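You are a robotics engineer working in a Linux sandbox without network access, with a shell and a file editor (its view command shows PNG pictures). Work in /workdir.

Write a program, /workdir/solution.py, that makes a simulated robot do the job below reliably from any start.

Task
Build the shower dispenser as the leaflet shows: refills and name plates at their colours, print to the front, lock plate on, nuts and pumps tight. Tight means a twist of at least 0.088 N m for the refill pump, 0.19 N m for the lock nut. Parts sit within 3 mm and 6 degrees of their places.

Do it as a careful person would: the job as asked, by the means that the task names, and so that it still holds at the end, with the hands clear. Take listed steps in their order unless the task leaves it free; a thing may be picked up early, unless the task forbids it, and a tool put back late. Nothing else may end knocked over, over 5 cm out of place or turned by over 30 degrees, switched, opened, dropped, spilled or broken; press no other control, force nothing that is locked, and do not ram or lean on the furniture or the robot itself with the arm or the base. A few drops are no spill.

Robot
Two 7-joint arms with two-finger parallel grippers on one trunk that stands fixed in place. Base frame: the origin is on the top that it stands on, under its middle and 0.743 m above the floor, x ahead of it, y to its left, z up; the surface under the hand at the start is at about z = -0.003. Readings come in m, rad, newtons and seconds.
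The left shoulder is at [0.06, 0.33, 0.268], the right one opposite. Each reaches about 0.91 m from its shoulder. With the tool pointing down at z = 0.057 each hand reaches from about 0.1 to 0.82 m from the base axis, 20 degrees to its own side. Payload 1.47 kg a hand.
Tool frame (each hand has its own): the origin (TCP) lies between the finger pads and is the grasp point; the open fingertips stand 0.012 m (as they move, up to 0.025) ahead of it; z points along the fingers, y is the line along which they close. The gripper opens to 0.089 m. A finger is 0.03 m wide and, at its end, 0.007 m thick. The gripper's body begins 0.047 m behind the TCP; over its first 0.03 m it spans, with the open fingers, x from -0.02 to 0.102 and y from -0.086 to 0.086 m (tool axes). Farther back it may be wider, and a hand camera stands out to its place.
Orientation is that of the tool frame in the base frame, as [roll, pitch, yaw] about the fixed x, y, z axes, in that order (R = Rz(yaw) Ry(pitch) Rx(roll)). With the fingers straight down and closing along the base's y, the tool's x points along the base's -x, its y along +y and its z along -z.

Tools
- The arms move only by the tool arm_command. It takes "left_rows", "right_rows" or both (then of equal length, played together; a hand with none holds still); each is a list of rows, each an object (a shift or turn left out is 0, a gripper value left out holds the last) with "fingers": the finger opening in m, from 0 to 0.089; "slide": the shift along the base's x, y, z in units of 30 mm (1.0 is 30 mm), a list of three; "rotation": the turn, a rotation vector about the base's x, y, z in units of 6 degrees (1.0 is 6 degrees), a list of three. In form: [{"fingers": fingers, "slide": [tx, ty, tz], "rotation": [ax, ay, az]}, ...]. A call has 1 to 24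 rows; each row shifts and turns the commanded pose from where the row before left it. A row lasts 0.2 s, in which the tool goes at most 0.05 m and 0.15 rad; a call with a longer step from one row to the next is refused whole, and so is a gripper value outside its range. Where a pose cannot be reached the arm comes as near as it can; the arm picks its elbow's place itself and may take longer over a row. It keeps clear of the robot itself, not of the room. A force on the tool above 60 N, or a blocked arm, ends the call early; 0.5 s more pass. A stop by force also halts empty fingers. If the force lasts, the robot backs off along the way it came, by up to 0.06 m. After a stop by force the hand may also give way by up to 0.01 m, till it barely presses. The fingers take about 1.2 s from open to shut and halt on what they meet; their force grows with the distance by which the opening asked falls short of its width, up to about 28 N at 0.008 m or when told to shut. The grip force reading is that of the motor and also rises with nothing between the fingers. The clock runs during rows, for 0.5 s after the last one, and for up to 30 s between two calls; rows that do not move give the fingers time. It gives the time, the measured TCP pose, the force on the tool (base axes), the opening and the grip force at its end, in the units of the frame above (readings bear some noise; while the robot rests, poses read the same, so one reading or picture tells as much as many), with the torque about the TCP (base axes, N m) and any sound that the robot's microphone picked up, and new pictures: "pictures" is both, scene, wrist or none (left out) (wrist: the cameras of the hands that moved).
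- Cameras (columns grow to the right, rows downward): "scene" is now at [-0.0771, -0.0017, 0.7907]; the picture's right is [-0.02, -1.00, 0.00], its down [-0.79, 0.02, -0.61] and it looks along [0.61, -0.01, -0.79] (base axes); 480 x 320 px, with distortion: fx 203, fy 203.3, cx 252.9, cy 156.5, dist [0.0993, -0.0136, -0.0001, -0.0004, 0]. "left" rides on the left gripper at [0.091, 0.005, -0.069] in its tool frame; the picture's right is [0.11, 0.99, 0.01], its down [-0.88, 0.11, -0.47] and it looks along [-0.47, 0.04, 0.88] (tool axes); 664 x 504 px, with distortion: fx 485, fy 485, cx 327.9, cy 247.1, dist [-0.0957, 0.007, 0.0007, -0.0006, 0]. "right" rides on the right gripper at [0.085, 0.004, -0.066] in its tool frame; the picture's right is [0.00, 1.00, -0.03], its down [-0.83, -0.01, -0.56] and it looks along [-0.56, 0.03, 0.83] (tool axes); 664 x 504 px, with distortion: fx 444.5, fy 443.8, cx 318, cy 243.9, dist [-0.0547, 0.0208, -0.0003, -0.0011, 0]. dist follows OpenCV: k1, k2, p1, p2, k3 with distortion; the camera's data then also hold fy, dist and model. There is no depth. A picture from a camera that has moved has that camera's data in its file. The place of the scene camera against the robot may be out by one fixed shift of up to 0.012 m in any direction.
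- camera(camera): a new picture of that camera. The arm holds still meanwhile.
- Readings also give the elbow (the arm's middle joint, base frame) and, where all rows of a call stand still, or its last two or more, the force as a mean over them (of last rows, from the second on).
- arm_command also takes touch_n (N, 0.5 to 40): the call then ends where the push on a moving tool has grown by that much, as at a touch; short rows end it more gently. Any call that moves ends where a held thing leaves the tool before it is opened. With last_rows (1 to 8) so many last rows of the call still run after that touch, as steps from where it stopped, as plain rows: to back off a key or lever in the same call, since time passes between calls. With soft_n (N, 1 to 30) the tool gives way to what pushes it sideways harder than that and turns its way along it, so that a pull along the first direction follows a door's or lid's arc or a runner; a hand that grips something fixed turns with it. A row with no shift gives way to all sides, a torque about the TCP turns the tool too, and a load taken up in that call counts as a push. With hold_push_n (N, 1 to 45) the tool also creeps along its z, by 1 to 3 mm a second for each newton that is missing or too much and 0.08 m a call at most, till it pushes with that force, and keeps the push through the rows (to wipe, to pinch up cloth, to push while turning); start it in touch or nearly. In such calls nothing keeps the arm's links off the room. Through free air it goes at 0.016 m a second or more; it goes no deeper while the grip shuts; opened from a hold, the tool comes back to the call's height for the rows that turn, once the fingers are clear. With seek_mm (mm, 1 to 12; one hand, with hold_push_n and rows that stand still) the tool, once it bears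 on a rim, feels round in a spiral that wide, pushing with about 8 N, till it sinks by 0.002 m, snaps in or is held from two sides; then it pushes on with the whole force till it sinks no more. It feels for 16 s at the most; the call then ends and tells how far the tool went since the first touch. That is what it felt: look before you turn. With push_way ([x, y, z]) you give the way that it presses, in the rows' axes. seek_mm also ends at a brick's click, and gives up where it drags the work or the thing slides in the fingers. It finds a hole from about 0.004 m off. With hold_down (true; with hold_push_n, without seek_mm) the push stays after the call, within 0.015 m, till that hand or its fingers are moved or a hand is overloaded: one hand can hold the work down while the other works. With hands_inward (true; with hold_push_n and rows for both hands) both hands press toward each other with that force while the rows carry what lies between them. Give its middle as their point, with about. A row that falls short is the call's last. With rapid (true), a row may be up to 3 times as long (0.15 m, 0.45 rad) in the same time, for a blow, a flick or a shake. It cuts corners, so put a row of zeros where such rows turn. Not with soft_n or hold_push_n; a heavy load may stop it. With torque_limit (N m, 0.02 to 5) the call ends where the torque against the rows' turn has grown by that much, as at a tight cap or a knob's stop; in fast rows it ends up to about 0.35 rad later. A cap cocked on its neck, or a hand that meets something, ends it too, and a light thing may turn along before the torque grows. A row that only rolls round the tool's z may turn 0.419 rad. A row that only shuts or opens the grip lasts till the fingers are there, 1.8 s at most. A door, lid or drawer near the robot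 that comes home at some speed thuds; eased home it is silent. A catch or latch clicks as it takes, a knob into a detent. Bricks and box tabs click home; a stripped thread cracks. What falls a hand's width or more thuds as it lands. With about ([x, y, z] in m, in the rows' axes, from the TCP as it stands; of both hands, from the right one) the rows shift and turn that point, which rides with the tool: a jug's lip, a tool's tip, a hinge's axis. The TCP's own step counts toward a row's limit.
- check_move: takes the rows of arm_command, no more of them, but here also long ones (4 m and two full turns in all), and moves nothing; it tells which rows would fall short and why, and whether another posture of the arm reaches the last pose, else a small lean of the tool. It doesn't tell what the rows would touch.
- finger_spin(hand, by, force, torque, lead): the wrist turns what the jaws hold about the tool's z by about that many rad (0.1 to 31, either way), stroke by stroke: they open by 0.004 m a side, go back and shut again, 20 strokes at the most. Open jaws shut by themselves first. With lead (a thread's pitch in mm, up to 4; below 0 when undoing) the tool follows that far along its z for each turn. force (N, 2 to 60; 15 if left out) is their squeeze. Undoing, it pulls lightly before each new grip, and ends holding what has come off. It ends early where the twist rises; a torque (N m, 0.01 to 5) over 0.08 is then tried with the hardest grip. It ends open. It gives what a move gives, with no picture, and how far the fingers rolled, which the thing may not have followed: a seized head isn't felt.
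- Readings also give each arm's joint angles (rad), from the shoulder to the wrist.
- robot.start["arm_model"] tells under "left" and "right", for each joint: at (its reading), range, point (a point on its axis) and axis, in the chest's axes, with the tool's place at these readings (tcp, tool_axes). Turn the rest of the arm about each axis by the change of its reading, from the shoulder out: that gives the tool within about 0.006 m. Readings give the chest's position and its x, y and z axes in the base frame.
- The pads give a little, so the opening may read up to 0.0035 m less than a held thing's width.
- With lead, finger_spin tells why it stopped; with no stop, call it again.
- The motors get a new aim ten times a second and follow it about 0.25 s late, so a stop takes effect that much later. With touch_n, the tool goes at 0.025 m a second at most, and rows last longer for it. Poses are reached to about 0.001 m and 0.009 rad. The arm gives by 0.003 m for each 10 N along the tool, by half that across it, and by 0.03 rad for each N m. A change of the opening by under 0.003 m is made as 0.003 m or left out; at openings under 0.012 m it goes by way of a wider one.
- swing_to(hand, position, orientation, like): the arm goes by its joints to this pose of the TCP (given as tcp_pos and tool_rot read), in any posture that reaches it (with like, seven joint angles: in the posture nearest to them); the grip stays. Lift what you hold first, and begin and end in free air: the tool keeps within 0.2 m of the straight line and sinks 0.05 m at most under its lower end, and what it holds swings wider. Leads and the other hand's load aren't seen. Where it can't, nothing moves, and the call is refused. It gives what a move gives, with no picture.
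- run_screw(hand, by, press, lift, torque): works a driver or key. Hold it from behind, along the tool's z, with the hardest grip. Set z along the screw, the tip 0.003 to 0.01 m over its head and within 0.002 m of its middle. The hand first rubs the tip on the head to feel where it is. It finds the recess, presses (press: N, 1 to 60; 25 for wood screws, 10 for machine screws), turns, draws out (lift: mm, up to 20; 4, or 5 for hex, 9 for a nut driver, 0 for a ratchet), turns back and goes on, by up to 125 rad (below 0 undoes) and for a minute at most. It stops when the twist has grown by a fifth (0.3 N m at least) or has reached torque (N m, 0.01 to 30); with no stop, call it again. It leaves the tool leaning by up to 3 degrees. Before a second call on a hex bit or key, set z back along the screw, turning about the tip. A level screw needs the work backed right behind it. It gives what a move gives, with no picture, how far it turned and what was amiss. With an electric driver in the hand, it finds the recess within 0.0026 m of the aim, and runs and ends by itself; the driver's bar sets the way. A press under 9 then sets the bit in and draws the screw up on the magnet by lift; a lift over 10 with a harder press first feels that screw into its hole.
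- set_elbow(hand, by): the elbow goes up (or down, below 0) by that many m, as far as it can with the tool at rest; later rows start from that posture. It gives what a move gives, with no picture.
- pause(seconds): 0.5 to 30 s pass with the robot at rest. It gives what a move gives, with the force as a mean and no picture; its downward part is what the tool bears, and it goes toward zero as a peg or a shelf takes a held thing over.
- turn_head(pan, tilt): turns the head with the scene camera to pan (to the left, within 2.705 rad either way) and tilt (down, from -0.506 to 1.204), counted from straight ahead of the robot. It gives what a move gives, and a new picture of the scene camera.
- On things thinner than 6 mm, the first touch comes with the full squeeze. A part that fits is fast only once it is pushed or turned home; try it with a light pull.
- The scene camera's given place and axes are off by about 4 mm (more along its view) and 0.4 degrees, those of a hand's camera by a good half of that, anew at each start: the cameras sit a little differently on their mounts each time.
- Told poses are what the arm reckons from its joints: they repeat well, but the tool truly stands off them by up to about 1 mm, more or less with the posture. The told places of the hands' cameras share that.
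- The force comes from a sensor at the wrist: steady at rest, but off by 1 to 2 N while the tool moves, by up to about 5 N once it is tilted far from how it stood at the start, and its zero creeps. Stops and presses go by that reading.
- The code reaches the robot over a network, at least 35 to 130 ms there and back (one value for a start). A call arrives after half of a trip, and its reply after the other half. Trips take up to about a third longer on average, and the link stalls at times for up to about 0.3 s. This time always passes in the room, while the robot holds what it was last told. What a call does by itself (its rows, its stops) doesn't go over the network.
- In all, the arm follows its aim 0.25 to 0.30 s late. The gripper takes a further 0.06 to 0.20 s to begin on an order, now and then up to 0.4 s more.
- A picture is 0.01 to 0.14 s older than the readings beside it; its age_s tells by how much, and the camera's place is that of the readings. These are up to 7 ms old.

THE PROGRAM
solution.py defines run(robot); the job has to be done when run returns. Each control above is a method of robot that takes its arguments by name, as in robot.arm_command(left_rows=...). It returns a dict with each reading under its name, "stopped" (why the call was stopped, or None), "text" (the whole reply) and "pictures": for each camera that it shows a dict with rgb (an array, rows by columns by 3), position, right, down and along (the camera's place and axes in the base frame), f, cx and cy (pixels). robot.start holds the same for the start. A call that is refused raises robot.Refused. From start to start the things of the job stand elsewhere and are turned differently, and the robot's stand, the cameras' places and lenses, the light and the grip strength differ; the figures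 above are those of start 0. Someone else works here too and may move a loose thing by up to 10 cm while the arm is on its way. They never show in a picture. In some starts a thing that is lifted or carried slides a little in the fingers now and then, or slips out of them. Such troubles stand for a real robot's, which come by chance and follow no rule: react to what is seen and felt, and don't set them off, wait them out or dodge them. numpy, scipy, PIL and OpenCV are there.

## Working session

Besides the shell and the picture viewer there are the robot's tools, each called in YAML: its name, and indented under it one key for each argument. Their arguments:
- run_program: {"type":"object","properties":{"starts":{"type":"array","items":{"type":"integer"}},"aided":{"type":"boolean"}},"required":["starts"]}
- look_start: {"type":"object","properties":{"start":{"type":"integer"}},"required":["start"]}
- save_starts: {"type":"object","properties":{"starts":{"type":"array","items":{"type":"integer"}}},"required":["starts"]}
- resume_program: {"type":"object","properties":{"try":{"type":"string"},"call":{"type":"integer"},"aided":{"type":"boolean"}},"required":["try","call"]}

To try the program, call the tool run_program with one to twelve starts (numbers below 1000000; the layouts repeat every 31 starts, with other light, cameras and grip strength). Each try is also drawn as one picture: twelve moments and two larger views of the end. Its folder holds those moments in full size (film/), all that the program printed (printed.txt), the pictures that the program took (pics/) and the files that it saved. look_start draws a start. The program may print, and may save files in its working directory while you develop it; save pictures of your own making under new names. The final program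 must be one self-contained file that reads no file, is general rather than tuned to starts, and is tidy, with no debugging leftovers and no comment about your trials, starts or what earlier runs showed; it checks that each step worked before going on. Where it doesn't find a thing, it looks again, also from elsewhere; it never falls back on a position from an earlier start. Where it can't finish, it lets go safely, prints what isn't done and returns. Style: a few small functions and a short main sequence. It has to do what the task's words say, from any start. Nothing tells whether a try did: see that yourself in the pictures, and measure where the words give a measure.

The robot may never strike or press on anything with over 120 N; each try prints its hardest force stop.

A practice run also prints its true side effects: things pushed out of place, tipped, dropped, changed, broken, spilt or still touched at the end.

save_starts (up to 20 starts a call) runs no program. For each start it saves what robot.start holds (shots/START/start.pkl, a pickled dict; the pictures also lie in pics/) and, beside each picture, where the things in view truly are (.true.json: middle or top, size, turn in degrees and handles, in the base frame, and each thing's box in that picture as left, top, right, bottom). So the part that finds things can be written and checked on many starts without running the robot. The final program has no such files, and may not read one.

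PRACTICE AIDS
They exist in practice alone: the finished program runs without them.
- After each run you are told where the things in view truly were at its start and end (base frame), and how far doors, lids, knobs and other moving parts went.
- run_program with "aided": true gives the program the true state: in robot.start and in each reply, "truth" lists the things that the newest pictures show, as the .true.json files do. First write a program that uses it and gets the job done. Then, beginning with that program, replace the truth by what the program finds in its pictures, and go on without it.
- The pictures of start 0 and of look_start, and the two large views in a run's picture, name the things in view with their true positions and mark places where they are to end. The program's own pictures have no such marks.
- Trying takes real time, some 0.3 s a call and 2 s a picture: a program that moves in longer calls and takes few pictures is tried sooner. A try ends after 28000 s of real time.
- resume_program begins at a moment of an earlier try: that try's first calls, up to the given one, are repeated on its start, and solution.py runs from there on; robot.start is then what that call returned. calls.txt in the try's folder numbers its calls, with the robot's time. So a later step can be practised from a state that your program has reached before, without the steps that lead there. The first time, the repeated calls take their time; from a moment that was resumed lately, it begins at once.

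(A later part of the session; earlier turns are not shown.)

```bash
cd /workdir && cat src/e_bench.py
```

```text
# ---------------------------------------------------------------- the bench

FREE_AIR, OVERVIEW, SLIDING = 195, 340, (3, 3, 0, 0, 0, 0.05)
AREA = (230, -560), (780, 560)


class Bench:
    """What is known to be on the table, and the arms' ways above it."""

    def __init__(self, robot):
        self.right, self.left = self.arms = Arm(robot, 'right', -1), Arm(robot, 'left', 1)
        self.stand = self.leaflet = None
        self.wanted, self.loose, self.mounted, self.fixtures, self.overview = [], [], [], [], []
        self.in_doubt = False  # whether things may have changed unseen
        self.missed = []  # tool poses at which a part could not be taken
        self.mirages = []  # places at which a closer look showed no part
        self.pump_turn = 0.0  # from catching on its thread to tight

    @property
    def table(self):
        return self.stand.place[2]

    def others(self, *but):
        return [thing for thing in [self.stand, self.leaflet] + self.loose + self.mounted if thing and thing not in but]

    def safe_height(self, pose, load):
        """From this height on, the tool and its load can turn and travel freely."""
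        hanging = pose[2, 3] - apply(pose, load.surface())[:, 2].min() if load else 0
        height = FREE_AIR + max(hanging, 25)
        while self.leaflet and self.leaflet.distance([*pose[:2, 3], height + 50]) < 135:
            height += 5
        return height

    def way_up(self, arm, pose, load):
        climb = max(0, self.safe_height(pose, load) - pose[2, 3])
        return [arm.within_reach(frame(z=z) @ pose) for z in np.linspace(0, climb, int(np.ceil(climb / 30)) + 1)]

    def waypoint(self, arm, pose):
        """A pose near the given one that is easy to swing from and to."""
        plumb = arm.within_reach(frame(*pose[:3, 3]) @ down(heading(pose[:, 1]) + pi / 2), margin=40)
        return arm.within_reach(self.way_up(arm, plumb, arm.load)[-1], margin=25)

    def fly(self, arm, goal):
        """Takes the tool to the goal, or as near above it as is safe."""
        height = max(self.safe_height(pose, arm.load) for pose in (arm.aim, goal))
        start, end = (arm.within_reach(frame(z=max(0, height - pose[2, 3])) @ pose, margin=15) for pose in (arm.aim, goal))
        arm.move(*self.way_up(arm, arm.aim, arm.load)[1:], start)
        try:
            arm.swing(end)
        except NoWay:
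            arm.move(self.waypoint(arm, start))
            arm.swing(arm.home)
            arm.swing(self.waypoint(arm, end))
            arm.move(end)
        arm.move(self.way_up(arm, goal, arm.load)[-1])

    def park(self, arm):
        if norm((arm.pose - arm.home)[:2, 3]) > 30:
            self.fly(arm, arm.home)

    def travel(self, arm, goal):
        self.park(self.left if arm is self.right else self.right)
        self.fly(arm, goal)

    def descend(self, arm, goal):
        arm.move(*self.way_up(arm, goal, arm.load)[::-1], touch_n=5)

    def look(self, arm, point, yaw, pitch=0, height=FREE_AIR):
        """A picture of the point from the side yaw."""
        pose = frame(*point[:2], height, rz=yaw) @ frame(x=130 + 300 * pitch) @ down(0, pitch)
        while arm.side * arm.bearing(pose) > OUTWARDS:
            pose = frame(y=-5 * arm.side) @ pose
        self.travel(arm, arm.within_reach(pose, margin=20))
        arm.grip(WIDE_OPEN)
        return arm.picture()

    def look_from_front(self, arm, point, turn):
        return self.look(arm, point, heading(-self.stand.pose[:, 1]) + turn, height=260)

    def look_over(self, arm, y):
        return [self.look(arm, (480, y), yaw, height=OVERVIEW) for yaw in (pi / 2, 0, -pi / 2)]

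    def move_stand(self, pose):
        shift = pose @ inv(self.stand.pose)
        for thing in [self.stand] + self.mounted:
            thing.pose = shift @ thing.pose

    def assembly(self):
        """The stand and what is mounted on it, as one thing."""
        places = [apply(inv(self.stand.pose), part.place) for part in self.mounted]
        return replace(self.stand, added=[s._replace(x=s.x + x, y=s.y + y, z0=s.z0 + z, z1=s.z1 + z)
                                          for part, (x, y, z) in zip(self.mounted, places) for s in part.shape])

    def sight_stand(self, views):
        self.move_stand(confirm(*refine(self.assembly(), views, self.loose, sigma=SLIDING)))


def find_stand(stand, views):
    found = islice(search(stand.at(frame(z=stand.place[2])), views, (250, -330), (780, 330), 3, turns(90)), 4)
    return best(refine(guess.at(guess.pose @ flip), views, sigma=SLIDING, slack=8)
                for guess in found for flip in (frame(), frame(y=-28, rz=pi), frame(rz=pi)))[0]


def calibrate(bench, arm, views):
    """Measures the stand from several sides, and with it the mount and the colour cast of the arm's camera."""
    stand, front = bench.stand, heading(-bench.stand.pose[:, 1])
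    for yaw, pitch in ((0, 0.35), (0.8, -0.35), (pi / 2, 0), (pi, 0.35), (pi + 0.8, -0.35), (-pi / 2, 0)):
        with suppress(Setback):
            views = views + [bench.look(arm, stand.place, front + yaw, pitch)]

    def in_camera(x, view):
        return inv(view.pose @ frame(*x[5:])) @ stand.pose @ frame(*x[:3], rz=x[3]) @ np.diag([1 + x[4]] * 3 + [1])

    for _ in range(3):
        x, fit = fit_edges(stand, views, (), in_camera, np.array([5, 5, 5, 0.05, 0.03, 3, 3, 5] + [0.005] * 3), 10)
        stand = Thing('stand', stand.pose @ frame(*x[:3], rz=x[3]), stand.size * (1 + x[4]))
        arm.mount_error = arm.mount_error @ frame(*x[5:])
    if fit < GOOD_FIT:
        arm.mount_error = np.eye(4)
        raise Setback('the pictures of the stand do not agree')
    deck = stand.point(*product((-100, -95, 95, 100), [-40], [DECK]))
    greys = np.vstack([view.colours(deck)[view.sees(deck)] for view in views])
    arm.grey = np.median(greys / greys.mean(1, keepdims=True), 0)
    bench.stand = stand
    return views


def get_bearings(bench):
    """Finds the stand and the leaflet, and tells the colour of each bay."""
    for arm in bench.left, bench.right:
        views = bench.look_over(arm, 0)
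        bench.stand = find_stand(bench.stand or Thing('stand', frame(z=-4)), views)
        if not bench.leaflet:
            views += [bench.look(arm, (330, 0), yaw, height=OVERVIEW) for yaw in (-0.6, 0.6)]
            leaflet = Thing('leaflet', frame(z=bench.table, rx=np.radians(65)))
            bench.leaflet = next(search(leaflet, views, (50, -350), (450, 350), 4, np.arange(0.8, 2.4, 0.03)))
        views = calibrate(bench, arm, views)
    return read_tags(bench.stand, views)


def guesses(bench, part, rest, height):
    """The likeliest free places in the overview for a part that rests so."""
    resting = part.at(frame(z=bench.table + (height + rest[2, 3]) * part.size - rest[2, 3]) @ rest)
    period = 2 * pi / (SYMMETRY.get(part.kind, 1) if resting.upright else 1)
    yaws = np.arange(0, period, 5 / norm(resting.surface()[:, :2], axis=1).max())
    on_stand = height > DECK and height != LAID_OUT[part.kind]
    found = search(resting, bench.overview, *(bench.stand.place + [[-140], [140]] if on_stand else AREA), 2, yaws)
    return islice((guess for guess in islice(found, 40) if not guess.overlaps(bench.others())), 6)


def detect(bench, part, rests, heights, least):
    """Adds the part to the loose things, if the overview shows it. Tells whether it does."""
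    fits = [settle(guess, bench.overview, bench.others() + guess.holders())
            for rest, height in product(rests, heights) for guess in guesses(bench, part, rest, height)]
    found, fit = best((seen, fit - 0.1 * sum(norm(seen.place - place) < 15 for place in bench.mirages))
                      for seen, fit in fits if not seen.overlaps(bench.others()))
    if fit > least:
        bench.loose.append(found)
    return fit > least


def survey(bench):
    """Looks over the whole table, and finds the stand again."""
    bench.overview = bench.look_over(bench.right, -240) + bench.look_over(bench.left, 240)
    stand, fit = refine(bench.assembly(), bench.overview, sigma=SLIDING)
    if fit < CLOSE_FIT:
        stand = find_stand(bench.assembly(), bench.overview + bench.look_over(bench.left, 0))
    bench.move_stand(stand.pose)


def find_parts(bench):
    """Finds the loose parts in the overview; those that are not as they were laid out, from more sides and in any position."""
    bench.loose = []
    missing = [part for kind, height in LAID_OUT.items() for part in bench.wanted
               if part.kind == kind and part not in bench.mounted and not detect(bench, part, [frame()], [height], GOOD_FIT)]
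    bench.fixtures = bench.fixtures or [holder for part in bench.loose for holder in part.holders()]
    if missing:
        bench.overview += bench.look_over(bench.left, 0)
    for part in missing:
        if not detect(bench, part, FALLEN[part.kind], LANDINGS[part.kind], CLOSE_FIT):
            detect(bench, part, [frame()], [LAID_OUT[part.kind]], FAIR_FIT)


def free_spots(bench):
    """Places on the table, the plainest first."""
    grid = np.moveaxis(np.mgrid[320:680:4, -360:360:4, 0:1][..., 0], 0, -1) + UP * bench.table
    edges = np.abs(consensus(bench.overview, grid, lambda view, at: edge_direction(view.colours(at))))
    clutter = cv2.blur(edges ** 2, (19, 19))[9:-9:6, 9:-9:6].ravel()
    return [Thing('table', frame(*spot)) for spot in grid[9:-9:6, 9:-9:6].reshape(-1, 3)[clutter.argsort()[:40]]]
```

```bash
cd /workdir && cat src/c_vision.py
```

```text
@dataclass(eq=False)
class Thing:
    kind: str
    pose: np.ndarray
    size: float = 1.0
    colour: str = None
    added: tuple = ()  # further solids, at their true size

    @property
    def shape(self):
        return [Solid(*np.multiply(s[:8], self.size), s.hole) for s in SHAPES[self.kind]] + list(self.added)

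    @property
    def place(self):
        return self.pose[:3, 3]

    @property
    def upright(self):
        return self.pose[2, 2] > 0.7

    def __str__(self):
        return f'{self.colour or ""} {self.kind}'.strip()

    def at(self, pose):
        return replace(self, pose=pose)

    def point(self, *points):
        """Points given in the part's nominal measures, in the base frame."""
        return apply(self.pose, np.multiply(points, self.size))

    def turned(self, yaw):
        return self.at(frame(*self.place, rz=yaw) @ frame(*-self.place) @ self.pose)

    def flipped(self):
        return self.at(self.pose @ frame(z=self.shape[0].z1, ry=pi))

    def holders(self):
        """What may hide its foot while it stands on its tray."""
        kind = f'{self.kind} holder'
        return [Thing(kind, self.pose, self.size)] if kind in SHAPES and self.upright else []

    def surface(self):
        return apply(self.pose, SURFACES[self.kind] * self.size)

    def core(self):
        """Some points well inside its main body."""
        s = SHAPES[self.kind][0]
        return self.point(*(np.vstack([CORNERS, CORNERS * [0, 1, 0]]) * [0.55 * s.hx, 0.55 * s.hy, 0] + [s.x, s.y, (s.z0 + s.z1) / 2]))

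    def distance(self, points):
        points = apply(inv(self.pose), points)
        outside = np.min([solid_distance(s, points) for s in self.shape if not s.hole], 0)
        return np.max([outside] + [-solid_distance(s, points) for s in self.shape if s.hole], 0)

    def overlaps(self, others):
        inside = 0.6 * self.surface() + 0.4 * self.core().mean(0)
        return any(other.distance(inside).min() < -1 for other in others)


def clearance(shape, poses, things):
    """How near the shape comes to any of the things, in any of these poses (20 at most)."""
    points = np.vstack([np.empty((0, 3))] + [thing.surface() for thing in things])
    reach = np.max([[abs(s.x) + s.hx, abs(s.y) + s.hy, s.z1] for s in shape], 0) + 20
    points = np.vstack([apply(inv(pose), points) for pose in poses])
    near = points[(np.abs(points[:, :2]) < reach[:2]).all(1) & (points[:, 2] < reach[2])]
    return min(solid_distance(s, near).min(initial=20) for s in shape)


# ---------------------------------------------------------------- seeing

FAIR_FIT, CLOSE_FIT, GOOD_FIT = 0.45, 0.55, 0.65


class Setback(Exception):
    """A step did not go as planned."""


def fingertip(width):
    return np.sqrt(55 ** 2 - (width / 2 - 9) ** 2) - 30


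def sample(image, pixels):
    grid = pixels.astype(np.float32).reshape(len(pixels), -1, 2)
    return cv2.remap(image, grid, None, cv2.INTER_LINEAR).reshape(pixels.shape[:-1] + image.shape[2:])


def edge_direction(image):
    """The edges of a picture as complex numbers with twice their angle (from its rows' axis to its columns')."""
    flat = np.sqrt(image + 20)
    twice = -np.sum((cv2.Sobel(flat, -1, 0, 1) + 1j * cv2.Sobel(flat, -1, 1, 0)) ** 2, 2)
    real, imag, power = (cv2.GaussianBlur(m, (0, 0), 0.8) for m in (twice.real, twice.imag, np.abs(twice)))
    return (real + 1j * imag) / (power + 12)


class View:
    """One picture of a hand camera."""

    def __init__(self, picture, arm):
        self.lens, self.arm = picture, arm
        self.tool, width = arm.pose, arm.width
        axes = np.transpose([picture['right'], picture['down'], picture['along']])
        self.told = frame(*np.multiply(picture['position'], 1000), *Rotation.from_matrix(axes).as_rotvec())
        self.tone = cv2.GaussianBlur(picture['rgb'].astype(np.float32), (0, 0), 0.8)
        self.edges = edge_direction(self.tone)
        self.grain = np.median(norm(np.diff(np.sqrt(cv2.blur(self.tone, (1, 5)) + 20), axis=1), axis=2)) + 0.01
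        self.clear = np.pad(np.ones(np.subtract(self.tone.shape[:2], 10), np.float32), 5)
        for side in (-1, 1):
            for x, out, back in ((16, 8, -1.5), (9, 14, 8)):
                box = product((-x, x), side * (width / 2 + np.array([-0.3, out])), fingertip(width) - np.array([back, 60]))
                self.blank(apply(self.tool, list(box)))

    def blank(self, points):
        """From now on, what lies behind these points counts as hidden."""
        cv2.fillConvexPoly(self.clear, cv2.convexHull(self.pixels(points).astype(np.int32)), 0)

    @property
    def pose(self):
        return self.told @ self.arm.mount_error

    def project(self, points):
        """Pixels of points given in the camera's axes."""
        x, y = np.moveaxis(np.clip(points[..., :2] / np.maximum(points[..., 2:], 1), -1.3, 1.3), -1, 0)
        k1, k2, p1, p2, k3 = self.lens['dist']
        r = x * x + y * y
        gain = 1 + r * (k1 + r * (k2 + r * k3))
        u = x * gain + 2 * p1 * x * y + p2 * (r + 2 * x * x)
        v = y * gain + p1 * (r + 2 * y * y) + 2 * p2 * x * y
        return np.stack([self.lens['f'] * u + self.lens['cx'], self.lens['fy'] * v + self.lens['cy']], -1)

    def pixels(self, points):
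        return self.project(apply(inv(self.pose), points))

    def sees(self, points, others=()):
        if not len(points):
            return np.zeros(0, bool)
        seen = sample(self.clear, self.pixels(points)) > 0.9
        for other in others:
            back = inv(other.pose)
            seen &= ~hidden(other.shape, apply(back, points), apply(back, self.pose[:3, 3]))
        return seen

    def colours(self, points):
        return sample(self.tone, self.pixels(points))

    def likeness(self, points, colour):
        """How much (0 to 1) the picture has that colour at the points."""
        hue, tolerance, saturation = COLOURS[colour]
        rgb = (self.colours(points) / self.arm.grey).astype(np.float32)
        hsv = cv2.cvtColor(rgb.reshape(-1, 1, 3), cv2.COLOR_RGB2HSV).reshape(rgb.shape)
        return np.clip(2.5 - 2.5 * np.abs(hsv[..., 0] - hue) / tolerance, 0, 1) * np.clip(3 * hsv[..., 1] / saturation - 2, 0, 1)

    def best_shift(self, pixels, normals, reach):
        """The shift that lays an outline best on the picture's edges."""
        edges, span = np.pad(self.edges, reach), 2 * reach + 1
        score = sum((edges[v:v + span, u:u + span] * complex(*normal) ** 2).real
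                    for (u, v), normal in zip(np.round(pixels).astype(int), normals))
        shifts = np.mgrid[-reach:reach + 1, -reach:reach + 1][::-1]
        score *= 1 - 0.1 * np.sum(shifts ** 2, 0) / (reach ** 2 + 1)
        return shifts.reshape(2, -1)[:, score.argmax()]

    def nearest_edges(self, pixels, normals, reach):
        """Distance along each normal to the likeliest edge, and its strength (0 to 1)."""
        steps = np.arange(-reach - 1, reach + 1.01, 0.5)
        lines = pixels[:, None] + normals[:, None] * steps[:, None]
        along = (normals[:, ::-1] * [1, -1])[:, None]
        profile = np.sqrt(sum(sample(self.tone, lines + k * along) for k in (-2, -1, 0, 1, 2)) / 5 + 20)
        slope = norm(profile[:, 2:] - profile[:, :-2], axis=2)
        before, here, after = slope[:, :-2], slope[:, 1:-1], slope[:, 2:]
        score = ((here > before) & (here >= after)) * np.sqrt(here) * np.exp(-(steps[2:-2] / reach) ** 2)
        offset = steps[2:-2] + 0.25 * (after - before) / np.maximum(2 * here - before - after, 1e-6)
        top = np.arange(len(score)), score.argmax(1)
        strength = (score[top] > 0) * np.clip(here[top] / self.grain / 3 - 0.7, 0, 1)
        return np.where(strength > 0, offset[top], 0), strength


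def fit_edges(thing, views, others, in_camera, sigma, slack):
    """Fits the parameters x of in_camera(x, view), the thing's pose in each camera, to the pictures' edges.

    The thing may be up to slack mm from where x = 0 puts it.
    Returns x and the share of the thing's outline that lies on an edge."""
    x, share = np.zeros(len(sigma)), 0
    for leeway, reach in ((1, 6), (1, 5), (0.5, 4), (0.3, 3), (0, 3), (0, 2), (0, 2)):
        misses, slopes, strengths = [], [], []
        for view in views:
            pose = in_camera(x * sigma, view)
            mm = norm(pose[:3, 3]) / view.lens['f']
            points, tangents = outline(thing.shape, inv(pose)[:3, 3], 4 * mm)
            seen = view.sees(apply(view.pose @ pose, points), others)
            if seen.any():
                points, tangents = points[seen], tangents[seen]
                pixels = view.project(apply(pose, points))
                normals = unit(view.project(apply(pose, points + tangents / 10)) - pixels)[:, ::-1] * [1, -1]
                shift = view.best_shift(pixels, normals, int(leeway * slack / mm))
                miss, strength = view.nearest_edges(pixels + shift, normals, reach)
                nudged = [view.project(apply(in_camera((x + dx) * sigma, view), points)) for dx in np.eye(len(x)) / 100]
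                slopes.append(100 * np.sum((nudged - pixels) * normals, 2).T)
                misses.append(miss + normals @ shift)
                strengths.append(strength)
        if not misses:
            return x * sigma, 0
        miss, slope, strength = map(np.concatenate, (misses, slopes, strengths))
        step = 0 * x
        for tolerance in reach * np.array([4, 1, 0.6, 0.4, 0.4, 0.4]):
            weight = 0.3 * strength / (1 + ((miss - slope @ step) / tolerance) ** 2) ** 2
            step = np.linalg.solve(slope.T @ (slope * weight[:, None]) + np.eye(len(x)), slope.T @ (weight * miss) - x)
        x = x + step
        share = np.sum(strength * (np.abs(miss - slope @ step) < 1.2)) / (len(miss) + 8)
    return x * sigma, share


def refine(thing, views, others=(), sigma=(3, 3, 1, 0, 0, 0.05), slack=5, pivot=None):
    """The thing where the pictures show it, and how well it fits there. It is moved in the pivot's axes."""
    pivot = frame(*thing.place) if pivot is None else pivot

    def moved(x):
        return pivot @ frame(*x) @ inv(pivot) @ thing.pose

    x, share = fit_edges(thing, views, others, lambda x, view: inv(view.pose) @ moved(x), np.array(sigma), slack)
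    seen = thing.at(moved(x))
    return seen, share * min(1, 2 * tint(seen, views, others)) if thing.colour else share


def best(fits):
    return max(fits, key=lambda fit: fit[1], default=(None, 0))


def settle(thing, views, others, yaws=(0,), slack=5):
    """Like refine, for a thing that may lean. It is taken to lean only where that fits clearly better."""
    fits = [(*refine(thing.turned(yaw), views, others, sigma=(3, 3, 3, lean, lean, 0.1), slack=slack), lean)
            for yaw, lean in product(yaws, (0, 0.15))]
    return best((seen, fit - lean / 2) for seen, fit, lean in fits)


def confirm(seen, fit, least=FAIR_FIT):
    if fit < least:
        raise Setback(f'the {seen} is not where it was expected')
    return seen.pose


def consensus(views, grid, measure):
    """The mean of measure(view, grid) over the views that see each point."""
    seen = [cv2.erode(sample(view.clear, view.pixels(grid)), None) for view in views]
    return sum(part * measure(view, grid) for view, part in zip(views, seen)) / (sum(seen) + 0.5)


def match(maps, points, weights, yaws, cell):
    """The mean of weight * map at the points, for each turn and shift of the points."""
    spots = points @ [1, 1j, 0] / cell
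    margin = int(np.abs(spots).max()) + 2
    padded = {id(m): np.pad(m, margin) for m in {id(m): m for m in maps}.values()}
    rows, columns = maps[0].shape
    scores = np.zeros((len(yaws), rows, columns), np.float32)
    for score, turn in zip(scores, np.exp(1j * yaws)):
        for level, spot, weight in zip(maps, spots * turn, weights(turn)):
            i, j = margin + round(spot.real), margin + round(spot.imag)
            score += (padded[id(level)][i:i + rows, j:j + columns] * weight.item()).real
    return scores / len(points)


def search(thing, views, low, high, cell, yaws):
    """Likely poses, best first, of a thing that rests as given, anywhere between two corners."""
    grid = np.moveaxis(np.mgrid[low[0]:high[0]:cell, low[1]:high[1]:cell, 0:1][..., 0], 0, -1)
    gap = 1.5 + max(s.hx + s.hy for s in thing.shape) / 15
    points, tangents = outline(thing.shape, apply(inv(thing.pose), [1, 2, 1e4]), gap)
    points, tangents = apply(thing.pose, points), tangents @ thing.pose[:3, :3].T @ [1, 1j, 0]
    points, tangents = points[np.abs(tangents) > 0.8], tangents[np.abs(tangents) > 0.8]
    heights = np.round(points[:, 2] / 3) * 3
    levels = {z: consensus(views, grid + UP * z, lambda view, at: edge_direction(view.colours(at)))
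              for z in set(heights)}
    scores = match([levels[z] for z in heights], points, lambda turn: (tangents * turn).conj() ** 2, yaws, cell)
    if thing.colour:
        core = thing.core()
        within, above = (consensus(views, grid + UP * z, lambda view, at: view.likeness(at, thing.colour))
                         for z in (core[:, 2].mean(), heights.max() + 8))
        scores *= match([within * (1 - thing.upright * above ** 2)] * len(core), core, lambda turn: np.ones(len(core)), yaws, cell)
    score, yaw = scores.max(0), yaws[scores.argmax(0)]
    while True:
        top = np.unravel_index(score.argmax(), score.shape)
        yield thing.at(frame(*grid[top], rz=yaw[top]) @ thing.pose)
        score[norm(grid - grid[top], axis=2) < 15] = -1


def tint(thing, views, others):
    """How much of the thing shows its own colour."""
    core = thing.core()
    likeness = np.concatenate([view.likeness(core, thing.colour)[view.sees(core, others)] for view in views])
    return (likeness.sum() + 0.5) / (len(likeness) + 1)


def lettering(thing, view, others):
    """By how much the lines of print on the thing's front are lighter than the gaps between them."""
    if thing.kind not in PRINT:
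        return 0
    front = -SHAPES[thing.kind][0].hy
    rows = [thing.point(*product(range(-13, 14), [front], np.add(PRINT[thing.kind], up))) for up in (-5, 0, 5)]
    seen = np.all([view.sees(row, others + [thing]) for row in rows], 0)
    below, line, above = (np.log(view.colours(row) + 10).mean(1) for row in rows)
    return np.mean(seen * np.clip(line - np.maximum(below, above), 0, 0.2))


def read_tags(stand, views):
    """The colour of each bay."""
    def likeness(x, colour):
        tag = stand.point(*product(range(x - 15, x + 16, 5), [SLOT_Y - 6.4], (17.5, 19, 20.5)))
        return max(np.mean(view.likeness(tag, colour) * view.sees(tag, [stand])) for view in views)

    score, order = max((sum(map(likeness, BAYS, order)), order) for order in permutations(TAGS))
    if score < 1.2:
        raise Setback('the colour tags of the stand cannot be read')
    return dict(zip(BAYS, order))
```

```bash
cd /workdir && diff -r /tmp/src_034 src | head -220; ls dev; cat dev/t21.py; cat dev/drop.sh
```

```text
diff -r /tmp/src_034/d_arms.py src/d_arms.py
7a8
> UPPER_ARM, FOREARM = 298, 351
104a106,107
>         if pose[2, 2] > -0.95:
>             self.call('set_elbow', hand=self.name, by=0.1)
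116a120,122
>     def wrist_place(self, pose):
>         return apply(pose, [*76 * unit(apply(inv(pose), self.shoulder)[:2]), -247])
> 
118,120c124,132
<         """The distance from the shoulder to the wrist."""
<         x, y, z = apply(inv(pose), self.shoulder)
<         return np.hypot(z + 247, np.hypot(x, y) - 76)
---
>         return norm(self.wrist_place(pose) - self.shoulder)
> 
>     def passes(self, pose, thing):
>         """Whether the arm, with its elbow up, keeps clear of the thing."""
>         wrist, stretch = self.wrist_place(pose), self.stretch(pose)
>         way = unit(wrist - self.shoulder)
>         rise = np.arccos(min(1, (UPPER_ARM ** 2 - FOREARM ** 2 + stretch ** 2) / (2 * stretch * UPPER_ARM)))
>         elbow = self.shoulder + UPPER_ARM * (np.cos(rise) * way + np.sin(rise) * unit(UP - way * way[2]))
>         return thing.distance(elbow) > 88 and thing.distance(np.linspace(elbow, [self.shoulder, wrist], 12)).min() > 55
diff -r /tmp/src_034/e_bench.py src/e_bench.py
39a40,44
>     def waypoint(self, arm, pose):
>         """A pose near the given one that is easy to swing from and to."""
>         plumb = arm.within_reach(frame(*pose[:3, 3]) @ down(heading(pose[:, 1]) + pi / 2), margin=40)
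>         return arm.within_reach(self.way_up(arm, plumb, arm.load)[-1], margin=25)
> 
43,44c48,49
<         start, end = (frame(z=max(0, height - pose[2, 3])) @ pose for pose in (arm.aim, goal))
<         arm.move(*self.way_up(arm, arm.aim, arm.load)[1:], arm.within_reach(start))
---
>         start, end = (arm.within_reach(frame(z=max(0, height - pose[2, 3])) @ pose, margin=15) for pose in (arm.aim, goal))
>         arm.move(*self.way_up(arm, arm.aim, arm.load)[1:], start)
46c51
<             arm.swing(arm.within_reach(end, margin=15))
---
>             arm.swing(end)
47a53
>             arm.move(self.waypoint(arm, start))
49c55,56
<             arm.swing(arm.within_reach(end, margin=15))
---
>             arm.swing(self.waypoint(arm, end))
>             arm.move(end)
diff -r /tmp/src_034/f_handling.py src/f_handling.py
10,12c10,12
< def grasp_at(lowest, width, yaw, pitch=0):
<     """The grasp whose fingertips come down to that height of the part."""
<     return frame(z=lowest + 15 * abs(np.sin(pitch))) @ down(yaw, pitch) @ frame(z=-fingertip(width))
---
> def grasp_at(lowest, width, yaw, pitch=0, aside=0):
>     """The grasp whose fingertips come down to that height of the part, that far beside its axis."""
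>     return frame(rz=yaw) @ frame(aside, 0, lowest + 15 * abs(np.sin(pitch))) @ down(0, pitch) @ frame(z=-fingertip(width))
39c39
<         return [(grasp_at(tips, width, yaw, pitch), width) for yaw, pitch in product(hold.yaws, hold.pitches)]
---
>         return [(grasp_at(tips, width, yaw, pitch, -9 * pitch), width) for yaw, pitch in product(hold.yaws, hold.pitches)]
53c53
<         spans = [(yaw, width, body.hx + body.hy - width / 2) for yaw in hold.yaws]
---
>         spans = [(yaw, width, body.hx + body.hy - width / 2 - body.r) for yaw in hold.yaws]
59c59
<     return [(ground @ frame(rz=yaw) @ frame(x=shift * length) @ grasp_at(tips, width, 0, pitch), width)
---
>     return [(ground @ grasp_at(tips, width, yaw, pitch, shift * length - 9 * pitch), width)
78c78
<             or arm.stretch(frame(z=HOLDS[plan.part.kind].rise) @ tool) > FARTHEST):
---
>             or arm.stretch(frame(z=HOLDS[plan.part.kind].rise) @ tool) > FARTHEST or not arm.passes(tool, bench.leaflet)):
195,196c195,203
< def find_print(part, views, others):
<     """The part, turned so that its front is where print is seen, if any is."""
---
> CREEP = np.arange(2.4, -2.6, -0.4)  # the last heights on the way into a seat
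> 
> 
> def find_front(part, views, others):
>     """The part, turned so that its front is where its nozzle or its print is seen, if any is."""
>     if part.kind == 'pump':
>         return best(refine(part.at(part.pose @ frame(rz=yaw)), views, others, (1, 1, 1, 0, 0, 0.1), 2, part.pose) for yaw in turns(36))[0]
>     if part.kind not in PRINT:
>         return part
203c210
<     """Measures a loose part from opposite sides, and goes on round it until its print is seen."""
---
>     """Measures a loose part from opposite sides, and goes on round it until its front is seen."""
209c216
<         seen, fit = settle(part, views, others, (0, 0.12, -0.12))
---
>         seen, fit = best(settle(part, views, others, (0, 0.12, -0.12), slack) for slack in (5, 20))
212c219
<         if read := find_print(part, views, others) if part.kind in PRINT else part:
---
>         if read := find_front(part, views, others):
215c222
<         read = find_print(part.flipped(), views, bench.others(part))
---
>         read = find_front(part.flipped(), views, bench.others(part))
231c238
<     arm.grip(min(opening, width + 6))
---
>     arm.grip(min(opening, width + 10))
305c312
<     arm.push(*map(tool, (entry + 6, entry + 3, entry, entry - 2, 0.5, -1, -2.5)), touch_n=4)
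---
>     arm.push(*map(tool, (entry + 6, entry + 3, entry, entry - 2, *CREEP)), touch_n=4)
344a352,354
> UNDONE = 5.3 * pi  # this turn takes a tight pump off its thread
> 
> 
377c387
<     hand = hand_shape(thread.opening * part.size)
---
>     hand = hand_shape(thread.opening * part.size + 6)
380c390
<     arm.grip(thread.opening * part.size)
---
>     arm.grip(thread.opening * part.size + 6)
395,397c405,406
< def unscrew(arm, part):
<     """Undoes a threaded part and lifts it off."""
<     for _ in range(6):
---
> def unscrew(arm, part, angle):
>     while angle > 0:
398a408
>         stroke = min(angle, WRIST_RANGE - arm.wrist(arm.aim))
400c410
<         arm.roll(WRIST_RANGE - arm.wrist(arm.aim), 0.2)
---
>         arm.roll(stroke, 0.2)
402,405c412,428
<     held = wind_up(arm, part, 1) @ frame(z=HOLDS[part.kind].release * part.size)
<     arm.grip(0)
<     arm.load, arm.picked_at = part.at(held), arm.pose @ held
<     arm.move(frame(z=20) @ arm.aim, touch_n=4)
---
>         angle -= stroke
> 
> 
> def catch_anew(bench, arm, pump, pose):
>     """Undoes a pump, lifts it just off its thread, and lets it catch again turned as in that pose."""
>     opening = THREADS['pump'].opening * pump.size
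>     unscrew(arm, pump, UNDONE + (turn_between(pump.pose, pose)[2] - 0.4 - UNDONE) % (2 * pi))
>     arm.grip(opening)
>     undone = pump.at(pump.pose @ frame(z=HOLDS['pump'].release * pump.size - 1))
>     pump.pose = frame(*pump.place, rz=heading(find_front(undone, [arm.picture()], bench.others(pump)).pose[:, 0]))
>     unscrew(arm, pump, turn_between(pump.pose, pose)[2] % (2 * pi))
>     rest = arm.aim
>     arm.move(frame(z=6) @ rest)
>     arm.push(*(frame(z=z) @ rest for z in CREEP), touch_n=4)
>     arm.grip(opening)
> 
> 
diff -r /tmp/src_034/g_job.py src/g_job.py
50c50
<         if part.kind != 'pump':
---
>         if part.kind != 'pump' or not left or abs(turn_between(bench.stand.pose, part.pose)[2] + 0.015) < 0.06:
53,57c53
<         if not left or abs(turn_between(bench.stand.pose, part.pose)[2]) < 0.08:
<             return
<         unscrew(arm, part)
<         bench.mounted.remove(part)
<         seat_part(bench, job, Plan(arm, part, inv(arm.load.pose), arm.width, 0, job.mate, *releases(bench, job)))
---
>         catch_anew(bench, arm, part, job.mate.pose @ frame(rz=bench.pump_turn))
base0.py
base1.py
cal.pkl
cal1.py
cal2.py
cam0.py
drop.sh
ed.py
exp.sh
fix0.pkl
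init.pkl
kin.py
lg.sh
logs.py
mont.py
off.py
resume.py
rv.py
shape.py
st.py
survey.py
t1.py
t10.py
t11.py
t12.py
t13.py
t14.py
t15.py
t16.py
t17.py
t2.py
t20.py
t21.py
t22.py
t23.py
t24.py
t25.py
t26.py
t27.py
t3.py
t30.py
t31.py
t32.py
t33.py
t34.py
t4.py
t5.py
t6.py
t7.py
t8.py
t9.py
tail.py
truth.py
turn.py
vis0.py
from t20 import *
def show(b,p):
    if not p: return print(None)
    print(p.arm.name,p.part,p.part.place.round(),ang(p.part.pose),'grasp',ang(p.grasp),'to',(p.mate.pose@p.seat)[:3,3].round(),ang(p.mate.pose@p.seat),[(np.round(jaw_room(b,p,P),1),'%.1f'%p.arm.wrist(P@p.grasp),ang(P@p.grasp)) for P in (p.part.pose,p.mate.pose@p.seat)])
import rv
rv.inspect=lambda *a:None
for a in sys.argv[1:]:
    name,k=(a.split(':')+[0])[:2];b=bench_at(name,int(k));survey(b);find_parts(b)
    job=[j for j in sum(b.steps,[]) if j.part in b.wanted and any(str(t)==str(j.part) and not t.upright for t in b.loose)]+[j for j in sum(b.steps,[]) if j.part in b.wanted];job=job[0]
    part=[t for t in b.loose if str(t)==str(job.part)][-1];print(a,job.part)
    for _ in range(4):
        t0=time.time()
        if p:=to_seat(b,[part],job): show(b,p);break
        p=choose_relay(b,part,job) or make_room(b,part);show(b,p);print('%.0fs'%(time.time()-t0))
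        if not p: break
        p.part.pose=p.mate.pose@p.seat
#!/bin/sh
# drop.sh refill nameplate lockplate nut pump  (edits the present solution.py)
sed -i "s/^_DROP = {}/_DROP = {'refill': $1, 'name plate': $2, 'lock plate': $3, 'nut': $4, 'pump': $5}/" /workdir/solution.py
```

```bash
cd /workdir && cat dev/lg.sh; cat dev/tail.py; sh dev/lg.sh 040_8 700 735 200
```

```text
#!/bin/sh
awk -v a=$2 -v b=$3 '$1>=a && $1<=b' /workdir/runs/$(echo $1 | sed 's/_/_start/')/log.txt | sed -e 's/<run//g; s/; the commanded pose.*//; s/<fetch<install//; s/<install//; s/<do_step//; s/stopped in row \([0-9]*\) ([a-z]* hand): /STOP\1 /; s/the force on the tool changed.*/touch/; s/the torque grew.*/torque/; s/it sank and bears.*/sank/; s/np.float64//g; s/  */ /g; s/\[ /[/g' | cut -c1-${4:-170}


# ---- development only
import pickle as _pk, sys as _sys, time as _time, traceback as _tb, base64 as _b64
np.set_printoptions(precision=1, suppress=True, linewidth=200)
_L = open('log.txt', 'w'); _S = dict(n=0, clock=0, fits=[], views=[])
def _who(k=2):
    names = []; f = _sys._getframe(k)
    while f and len(names) < 3:
        if f.f_code.co_name not in ('rows', 'push', 'settle', '<listcomp>', 'g', 'persist', '<genexpr>', 'best', 'seat_part', 'fitted', 'install', 'do_step', 'fetch'): names.append(f.f_code.co_name)
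        f = f.f_back
    return '<'.join(names)
def _log(*a): print(_S['n'], '%.0f' % _S['clock'], *a, file=_L, flush=True)
_print = print
def print(*a, **k):
    if 'file' not in k: _log('##', *a); a = (_S['n'],) + tuple(str(x)[:170] for x in a)
    _print(*a, **k)
def _ang(P): return np.degrees([heading(P[:, 0]), np.arccos(min(1, abs(P[2, 2])))])
class _Spy:
    def __init__(s, r): s.r = r; s.Refused = r.Refused; s.start = r.start
    def __getattr__(s, name):
        def g(**k):
            _S['n'] += 1
            try: r = getattr(s.r, name)(**k)
            except s.Refused as e: _log('REFUSED', name, k, e); raise
            if 'clock' in r: _S['clock'] = r['clock']
            h = k.get('hand') or ('left' if 'left_rows' in k else 'right' if 'right_rows' in k else None)
            if h: _log(' ', _who(3), h[0], np.multiply(r[h + '_tcp_pos'], 1000), 'y%.1f' % np.degrees(r[h + '_tool_rot'][2]), 'F', r[h + '_force'], 'T', r[h + '_ft_torque'][2], 'w%.1f' % (r[h + '_width'] * 1000), np.array(r[h + '_joint angles']) if name in ('swing_to', 'set_elbow') else '', (r['stopped'] or '')[:130])
            extra = [x for x in r['text'].split('\n') if x and not x.startswith(('left', 'right', 'chest', 'head', 'clock', 'stopped', 'pic', 'truth'))]
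            if extra and name != 'camera': _log('   TEXT', str(extra)[:300])
            if name == 'camera' and 'truth' in r: _S['truth'] = r['truth']
            return r
        return g
def _wrap(name, after):
    f = globals()[name]
    def g(*a, **k):
        t = _time.process_time(); r = f(*a, **k); _S['dt'] = _time.process_time() - t; after(r, *a, **k); return r
    globals()[name] = g
_T = lambda t: t and (t.kind, t.pose.copy(), t.size, t.colour)
_vinit = View.__init__
def _vi(s, picture, arm):
    _vinit(s, picture, arm); s.n = _S['n']
    _pk.dump((s.n, {k: v for k, v in picture.items() if k != 'rgb'}, cv2.imencode('.png', picture['rgb'])[1], arm.name, arm.pose, arm.width, _S.get('truth')), _V); _V.flush()
View.__init__ = _vi
_V = open('views.pkl', 'wb'); _F = open('fits.pkl', 'wb')
def _ref(r, thing, views, others=(), *a, **k):
    k = dict(zip(("sigma", "slack", "pivot"), a), **k)
    _pk.dump((_S['n'], _who(3), _T(thing), [(v.n, v.arm.mount_error, v.arm.grey) for v in views], list(map(_T, others)), k, _T(r[0]), r[1]), _F); _F.flush()
    r[0].note = ('FIT', _who(3), thing, '%.2f' % r[1], r[0].place, _ang(r[0].pose), 'd', r[0].place - thing.place, np.degrees(turn_between(thing.pose, r[0].pose)))
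    if _sys._getframe(2).f_code.co_name not in ('<genexpr>', 'settle', 'fitted'): _log(*r[0].note)
_wrap('best', lambda r, f: hasattr(r[0], 'note') and not (_sys._getframe(2).f_code.co_name == 'settle' and 'detect' in r[0].note[1]) and _log(*r[0].note))
_sinit = Setback.__init__
Setback.__init__ = lambda s, *a: (_sinit(s, *a), _log('SETBACK', _who(2), *a))[0]
_wrap('refine', _ref)
_wrap('fit_edges', lambda r, *a: len(r[0]) > 6 and _log('CALFIT %.2f' % r[1]))
_wrap('calibrate', lambda r, b, arm, v: _log('CAL', arm.name, b.stand.place, _ang(b.stand.pose), '%.4f' % b.stand.size, arm.mount_error[:3, 3], np.degrees(turn_between(frame(), arm.mount_error)), 'dt%.0f' % _S['dt']))
_wrap('choose_relay', lambda p, *a: _log('RELAY', p and ((p.mate.pose @ p.seat)[:3, 3], _ang(p.seat)), 'dt%.1f' % _S['dt']))
_pick = pick
def g(b, p): _plan(p, b); return _pick(b, p)
pick = g
_plan = (lambda p, *a: _log('PLAN', p and (p.arm.name, str(p.part), _ang(p.grasp), [(np.round(jaw_room(a[0], p, P), 1), '%.1f' % p.arm.wrist(P @ p.grasp)) for P in (p.part.pose, p.mate.pose @ p.seat)]), 'dt%.1f' % _S['dt']))
_wrap('find_parts', lambda r, b: _log('SURVEY', [str(t) for t in b.loose], 'dt%.0f' % _S['dt']))
_wrap('find_seated', lambda r, b, j: _log('SEATED', j.part, r is not None))
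_wrap('make_room', lambda p, *a: _log('ROOM', p and (str(p.part), (p.mate.pose @ p.seat)[:3, 3], _ang(p.seat)), 'dt%.1f' % _S['dt']))
def _done(r, b, job, *k):
    _log('DONE' if job.part in b.mounted else 'DEFER', job.part); _save(b)
def _save(b):
    _pk.dump((_S['n'], [(a.mount_error, a.grey) for a in b.arms], _T(b.stand), _T(b.leaflet), [_T(m) for m in b.mounted if m not in b.wanted], list(map(_T, b.loose)), list(map(_T, b.fixtures)), b.pump_turn, b.in_doubt), _C); _C.flush()
_C = open('states.pkl', 'wb')
_wrap('install', _done)
_wrap('free_hands', lambda r, b: (_log('FREED'), _save(b)))
_wrap('find_parts', lambda r, b: _save(b))
_DROP = {}
_fetch = fetch
def g(b, job, may):
    p = _fetch(b, job, may); k = job.part.kind
    rng = _S.setdefault('rng', np.random.default_rng(int(b.stand.place[0]) // 5 + 100 * len(_DROP)))
    left = sum(w.kind == k for w in b.wanted)
    if p and _DROP.get(k) and job.part is not _S.get('dropped') and rng.random() < _DROP[k] / left:
        _DROP[k] -= 1; a = p.arm; _S['dropped'] = job.part; d = (job.mate.pose @ job.seat - a.pose)[:3, 3] * [1, 1, 0]
        b.travel(a, frame(*d * rng.random()) @ a.aim @ frame(rz=rng.normal() * 0.3))
        v = unit(d) * rng.random() * 0.8; a.aim = frame(*v * 90) @ a.aim; _log('DEVDROP', job.part)
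        a.rows([{'slide': list(v), 'fingers': (a.width + 10) / 1000}] * 3); a.grip(0)
    return p
fetch = g
_RESUME = None
if _RESUME:
    _st = _pk.loads(_b64.b64decode(_RESUME)); _S['n'] = _st[0]; _steps = leaflet_steps; _survey = survey
    def get_bearings(b):
        for a, c in zip(b.arms, _st[1]): a.mount_error, a.grey = c
        b.stand, b.leaflet = Thing(*_st[2]), Thing(*_st[3]); _S['b'] = b
        if len(_st) > 6: b.fixtures, b.pump_turn, b.in_doubt = [Thing(*t) for t in _st[6]], _st[7], _st[8]
        return dict(zip(BAYS, TAGS))
    def leaflet_steps(stand, tags):
        steps = _steps(stand, tags)
        for job in sum(steps, []):
            for m in _st[4]:
                if m[0] == job.part.kind and norm((m[1] - job.mate.pose @ job.seat)[:3, 3]) < 9: job.part.pose = m[1]; _S['b'].mounted.append(job.part)
        return steps
    def survey(b):
        b.wanted = [p for p in b.wanted if p not in b.mounted]; _survey(b)
_run = run
def run(robot):
    try: _run(_Spy(robot))
    except Exception: _print(_tb.format_exc()[-900:])
    print('clock', _S['clock'], 'cpu %.0f' % _time.process_time())
700 1370 grip<unscrew<catch_anew l [604. -8.9 168. ] y-62.1 F [-1.5, -0.3, 0.2] T -0.01 w22.0 
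701 1373 roll<unscrew<catch_anew l [603.8 -8.2 169.1] y117.3 F [-1.9, 1.0, 2.5] T -0.01 w22.0 
702 1375 grip<wind_up<unscrew l [604.3 -8.7 168.2] y117.4 F [-1.3, -0.3, -0.1] T 0.0 w49.9 
703 1376 move<wind_up<unscrew l [604.3 -8.7 168.3] y117.4 F [-1.4, -0.3, -0.1] T -0.01 w49.9 
704 1378 roll<wind_up<unscrew l [604. -9.2 167.8] y-62.7 F [-1.3, -0.3, -0.2] T -0.02 w49.9 
705 1380 grip<unscrew<catch_anew l [604. -9. 167.9] y-62.5 F [-1.3, -0.3, -0.1] T -0.01 w22.0 
706 1384 roll<unscrew<catch_anew l [604.1 -8.2 167.8] y117.4 F [-1.3, 0.1, -0.2] T 0.0 w22.0 
707 1385 grip<wind_up<unscrew l [604.1 -8.2 167.7] y117.3 F [-1.1, 0.1, -0.3] T 0.0 w49.9 
708 1386 move<wind_up<unscrew l [604. -8.2 167.8] y117.3 F [-1.1, -0.3, -0.1] T -0.01 w49.9 
709 1388 roll<wind_up<unscrew l [603.8 -8.9 167.8] y-62.7 F [-1.3, -0.4, -0.1] T -0.03 w49.9 
710 1390 grip<unscrew<catch_anew l [603.9 -8.7 167.3] y-62.4 F [-1.1, -0.1, 0.1] T 0.0 w22.0 
711 1392 roll<unscrew<catch_anew l [604.1 -8.4 167.4] y50.5 F [-1.3, -0.3, 0.2] T 0.0 w22.0 
712 1394 grip<catch_anew<fasten l [604.1 -8.4 167.4] y50.5 F [-1.0, -0.2, -0.1] T 0.0 w49.9 
714 1395 FIT find_front<catch_anew<fasten pump 0.77 [604.4 -7.9 121.5] [-92.8 0. ] d [0.2 0.9 0.4] [0. 0. 2.3]
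715 1399 move<wind_up<unscrew l [604.2 -8.4 167.5] y50.5 F [-1.1, -0.3, -0.2] T -0.01 w49.9 
716 1401 roll<wind_up<unscrew l [604. -9.3 167.6] y-168.3 F [-1.5, -0.2, -0.1] T 0.0 w49.9 
717 1403 grip<unscrew<catch_anew l [604. -8.5 167.9] y-168.2 F [-1.6, 1.3, 0.5] T -0.01 w21.5 
718 1407 roll<unscrew<catch_anew l [605.2 -9.6 168.4] y-7.8 F [-0.5, -0.7, -0.4] T -0.01 w0.0 STOP15 the held thing left the tool
719 1408 move<catch_anew<fasten l [605.3 -10. 175.1] y-8.0 F [-0.7, -0.5, -0.2] T -0.01 w0.0 
720 1411 catch_anew<fasten l [605.3 -9.7 166.4] y-8.0 F [-0.9, -0.6, 0.4] T -0.02 w0.0 
721 1413 grip<catch_anew<fasten l [605.3 -10. 166.3] y-8.2 F [-1.2, -0.3, 0.4] T -0.01 w49.6 
722 1414 move<fly<travel l [605.6 -9.6 220.2] y-8.2 F [-1.3, -0.3, 0.2] T -0.01 w49.6 
723 1415 swing<fly<travel l [604.1 -8.8 220.1] y-22.3 F [-1.0, -0.3, 0.0] T -0.02 w49.6 [0.6 0.6 -0. 1.2 0. 1.3 0.2] 
724 1416 grip<screw<fasten l [604.2 -8.8 220.4] y-22.2 F [-0.8, -0.2, 0.1] T -0.02 w55.7 
725 1419 move<descend<screw l [604. -9.1 167.4] y-22.3 F [-1.2, -0.4, -0.2] T 0.0 w55.7 
726 1420 grip<wind_up<screw l [604. -9.1 167.4] y-22.3 F [-1.3, -0.5, -0.3] T 0.0 w49.6 
727 1421 move<wind_up<screw l [604. -9.1 168.1] y-22.3 F [-1.2, -0.5, -0.1] T -0.01 w49.6 
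728 1422 roll<wind_up<screw l [604.5 -9. 168.2] y-7.7 F [-1.1, -0.2, 0.2] T -0.02 w49.6 
729 1423 grip<screw<fasten l [605.7 -7.6 168.6] y-7.8 F [1.2, 0.3, 0.4] T -0.07 w19.7 
730 1425 roll<screw<fasten l [601.9 -13.4 167.6] y-67.5 F [-0.2, -1.4, -0.2] T 0.01 w19.1 STOP7 torque
731 1426 grip<tighten<screw l [602. -13.4 167.5] y-67.4 F [-1.1, -0.6, -0.4] T -0.02 w0.0 
732 1427 roll<tighten<screw l [601.9 -13.5 167.5] y-68.4 F [-1.3, -0.9, 0.0] T -0.01 w0.0 
733 1428 roll<tighten<screw l [602.1 -13.5 167.5] y-69.9 F [-1.0, -0.9, 0.1] T -0.01 w0.0 
734 1429 roll<tighten<screw l [602.2 -13.4 167.5] y-71.5 F [-0.9, -0.5, 0.1] T -0.02 w0.0 
735 1430 roll<tighten<screw l [601.8 -13.6 167.5] y-72.8 F [-0.7, -0.5, 0.1] T -0.02 w0.0 
```

```bash
cd /workdir && cat dev/t20.py dev/resume.py dev/exp.sh; cat /tmp/x3.py; ls -d tries/* runs/* 2>/dev/null | tail -30
```

```text
# re-run surveys offline: t20.py run:index ...
from rv import *
def bench_at(name,k):
    R=Run(name);ns=[int(l.split()[0]) for l in open(R.d+'/log.txt') if ' SURVEY ' in l];n=ns[k]
    st=[s for s in stream(R.d+'/states.pkl') if s[0]==n][0]
    b=Bench(NS(start=pickle.load(open('/workdir/shots/0/start.pkl','rb'))))
    R.cal=dict(zip(('right','left'),st[1]))
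    b.stand,b.leaflet,b.mounted=Thing(*st[2]),Thing(*st[3]),[Thing(*m) for m in st[4]]
    b.steps=leaflet_steps(b.stand,dict(zip(BAYS,TAGS)));M=list(b.mounted);b.mounted=[]
    for job in sum(b.steps,[]):
        m=[m for m in M if m.kind==job.part.kind and norm((m.pose-job.mate.pose@job.seat)[:3,3])<9]
        if m: job.part.pose=m[0].pose;b.mounted.append(job.part)
        else: b.wanted.append(job.part)
    f=[f for f in R.F if f[1].startswith('survey') and f[0]<=n][-1]
    V=[R.view(v[0]) for v in f[3]];extra=[R.view(v) for v in R.V if f[0]<v<=n and R.V[v][4][2,3]>300];it=iter([V[:3],V[3:],extra,[]])
    b.look_over=lambda *a:next(it);b.old=[Thing(*m) for m in st[5]];b.R=R
    s0=[s for s in stream(R.d+'/states.pkl') if s[0]==ns[0]][0];b.fixtures=[h for m in s0[5] for h in Thing(*m).holders()]
    return b
def ang(P): return np.degrees([heading(P[:,0]),np.arccos(np.clip(P[2,2],-1,1))]).round(0)
if __name__=='__main__':
  import rv
  od=rv.detect;ob=rv.best;last=[0]
  def nb(f): last[0]=ob(f);return last[0]
  rv.best=nb
  def nd(b,part,rests,heights,least):
    r=od(b,part,rests,heights,least);t,f=last[0]
    if t and (f<0.7 or least<0.6 or t.pose[2,2]<.9999): print('  ',t,'%.2f'%f,t.place.round(),ang(t.pose),r)
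    return r
  rv.detect=nd
  for a in sys.argv[1:]:
    name,k=(a.split(':')+[0])[:2];b=bench_at(name,int(k));t0=time.time();survey(b);find_parts(b)
    print(a,len(b.loose),'of',len(b.wanted),'%.0fs'%(time.time()-t0),'max shift %.1f'%max(min(norm(t.place-o.place) for o in b.old) for t in b.loose))
import sys,pickle,base64,os,glob
sys.argv[1]=sys.argv[1].replace('_','_start')
f=open(f'/workdir/runs/{sys.argv[1]}/states.pkl','rb');S=[]
while True:
    try: S.append(pickle.load(f))
    except EOFError: break
print([s[0] for s in S]);s=[s for s in S if s[0]==int(sys.argv[2])][0]
os.system('/workdir/build.sh');t=open('/workdir/solution.py').read()
open('/workdir/solution.py','w').write(t.replace('_RESUME = None','_RESUME = %r'%base64.b64encode(pickle.dumps(s))))
#!/bin/sh
# exp.sh RUN STATECALL file : solution.py = dev build + experiment(bench, steps)
cd /workdir; python3 dev/resume.py $1 $2 > /dev/null; cat $3 >> solution.py; cat >> solution.py <<'E2'
def _run(robot):
    bench = Bench(robot); tags = get_bearings(bench); steps = leaflet_steps(bench.stand, tags)
    bench.wanted = [j.part for s in steps for j in s if j.part not in bench.mounted]; bench.loose = [Thing(*t) for t in _st[5]]
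    experiment(bench, steps)
E2
def experiment(bench, steps):
    job = [j for j in steps[4] if j.mate.colour == 'teal'][0]; part = job.part; arm = bench.left
    part.pose = frame(552.6, 35.6, 114.0, rz=np.radians(-57.4)); bench.mounted.append(part)
    bench.loose = [t for t in bench.loose if norm(t.place[:2] - [474, 241]) > 20]
    for a in (117, 200, 300, 20, 70):
        catch_anew(bench, arm, part, frame(rz=np.radians(a))); s = part.pose
        screw(bench, arm, part); part.pose = check_seat(bench, arm, part)
        print(a, _ang(s)[0], _ang(part.pose)[0], np.degrees(turn_between(part.pose, s)[2]), part.place)
runs/028_start61
runs/028_start73
runs/029_start48
runs/030_start73
runs/031_start48
runs/032_start50
runs/033_start50
runs/034_start104
runs/034_start62
runs/034_start63
runs/034_start64
runs/034_start65
runs/034_start66
runs/034_start67
runs/034_start68
runs/034_start69
runs/034_start70
runs/034_start80
runs/034_start88
runs/035_start68
runs/036_start68
runs/037_start68
runs/038_start64
runs/039_start65
runs/040_start10
runs/040_start12
runs/040_start14
runs/040_start5
runs/040_start7
runs/040_start8
```

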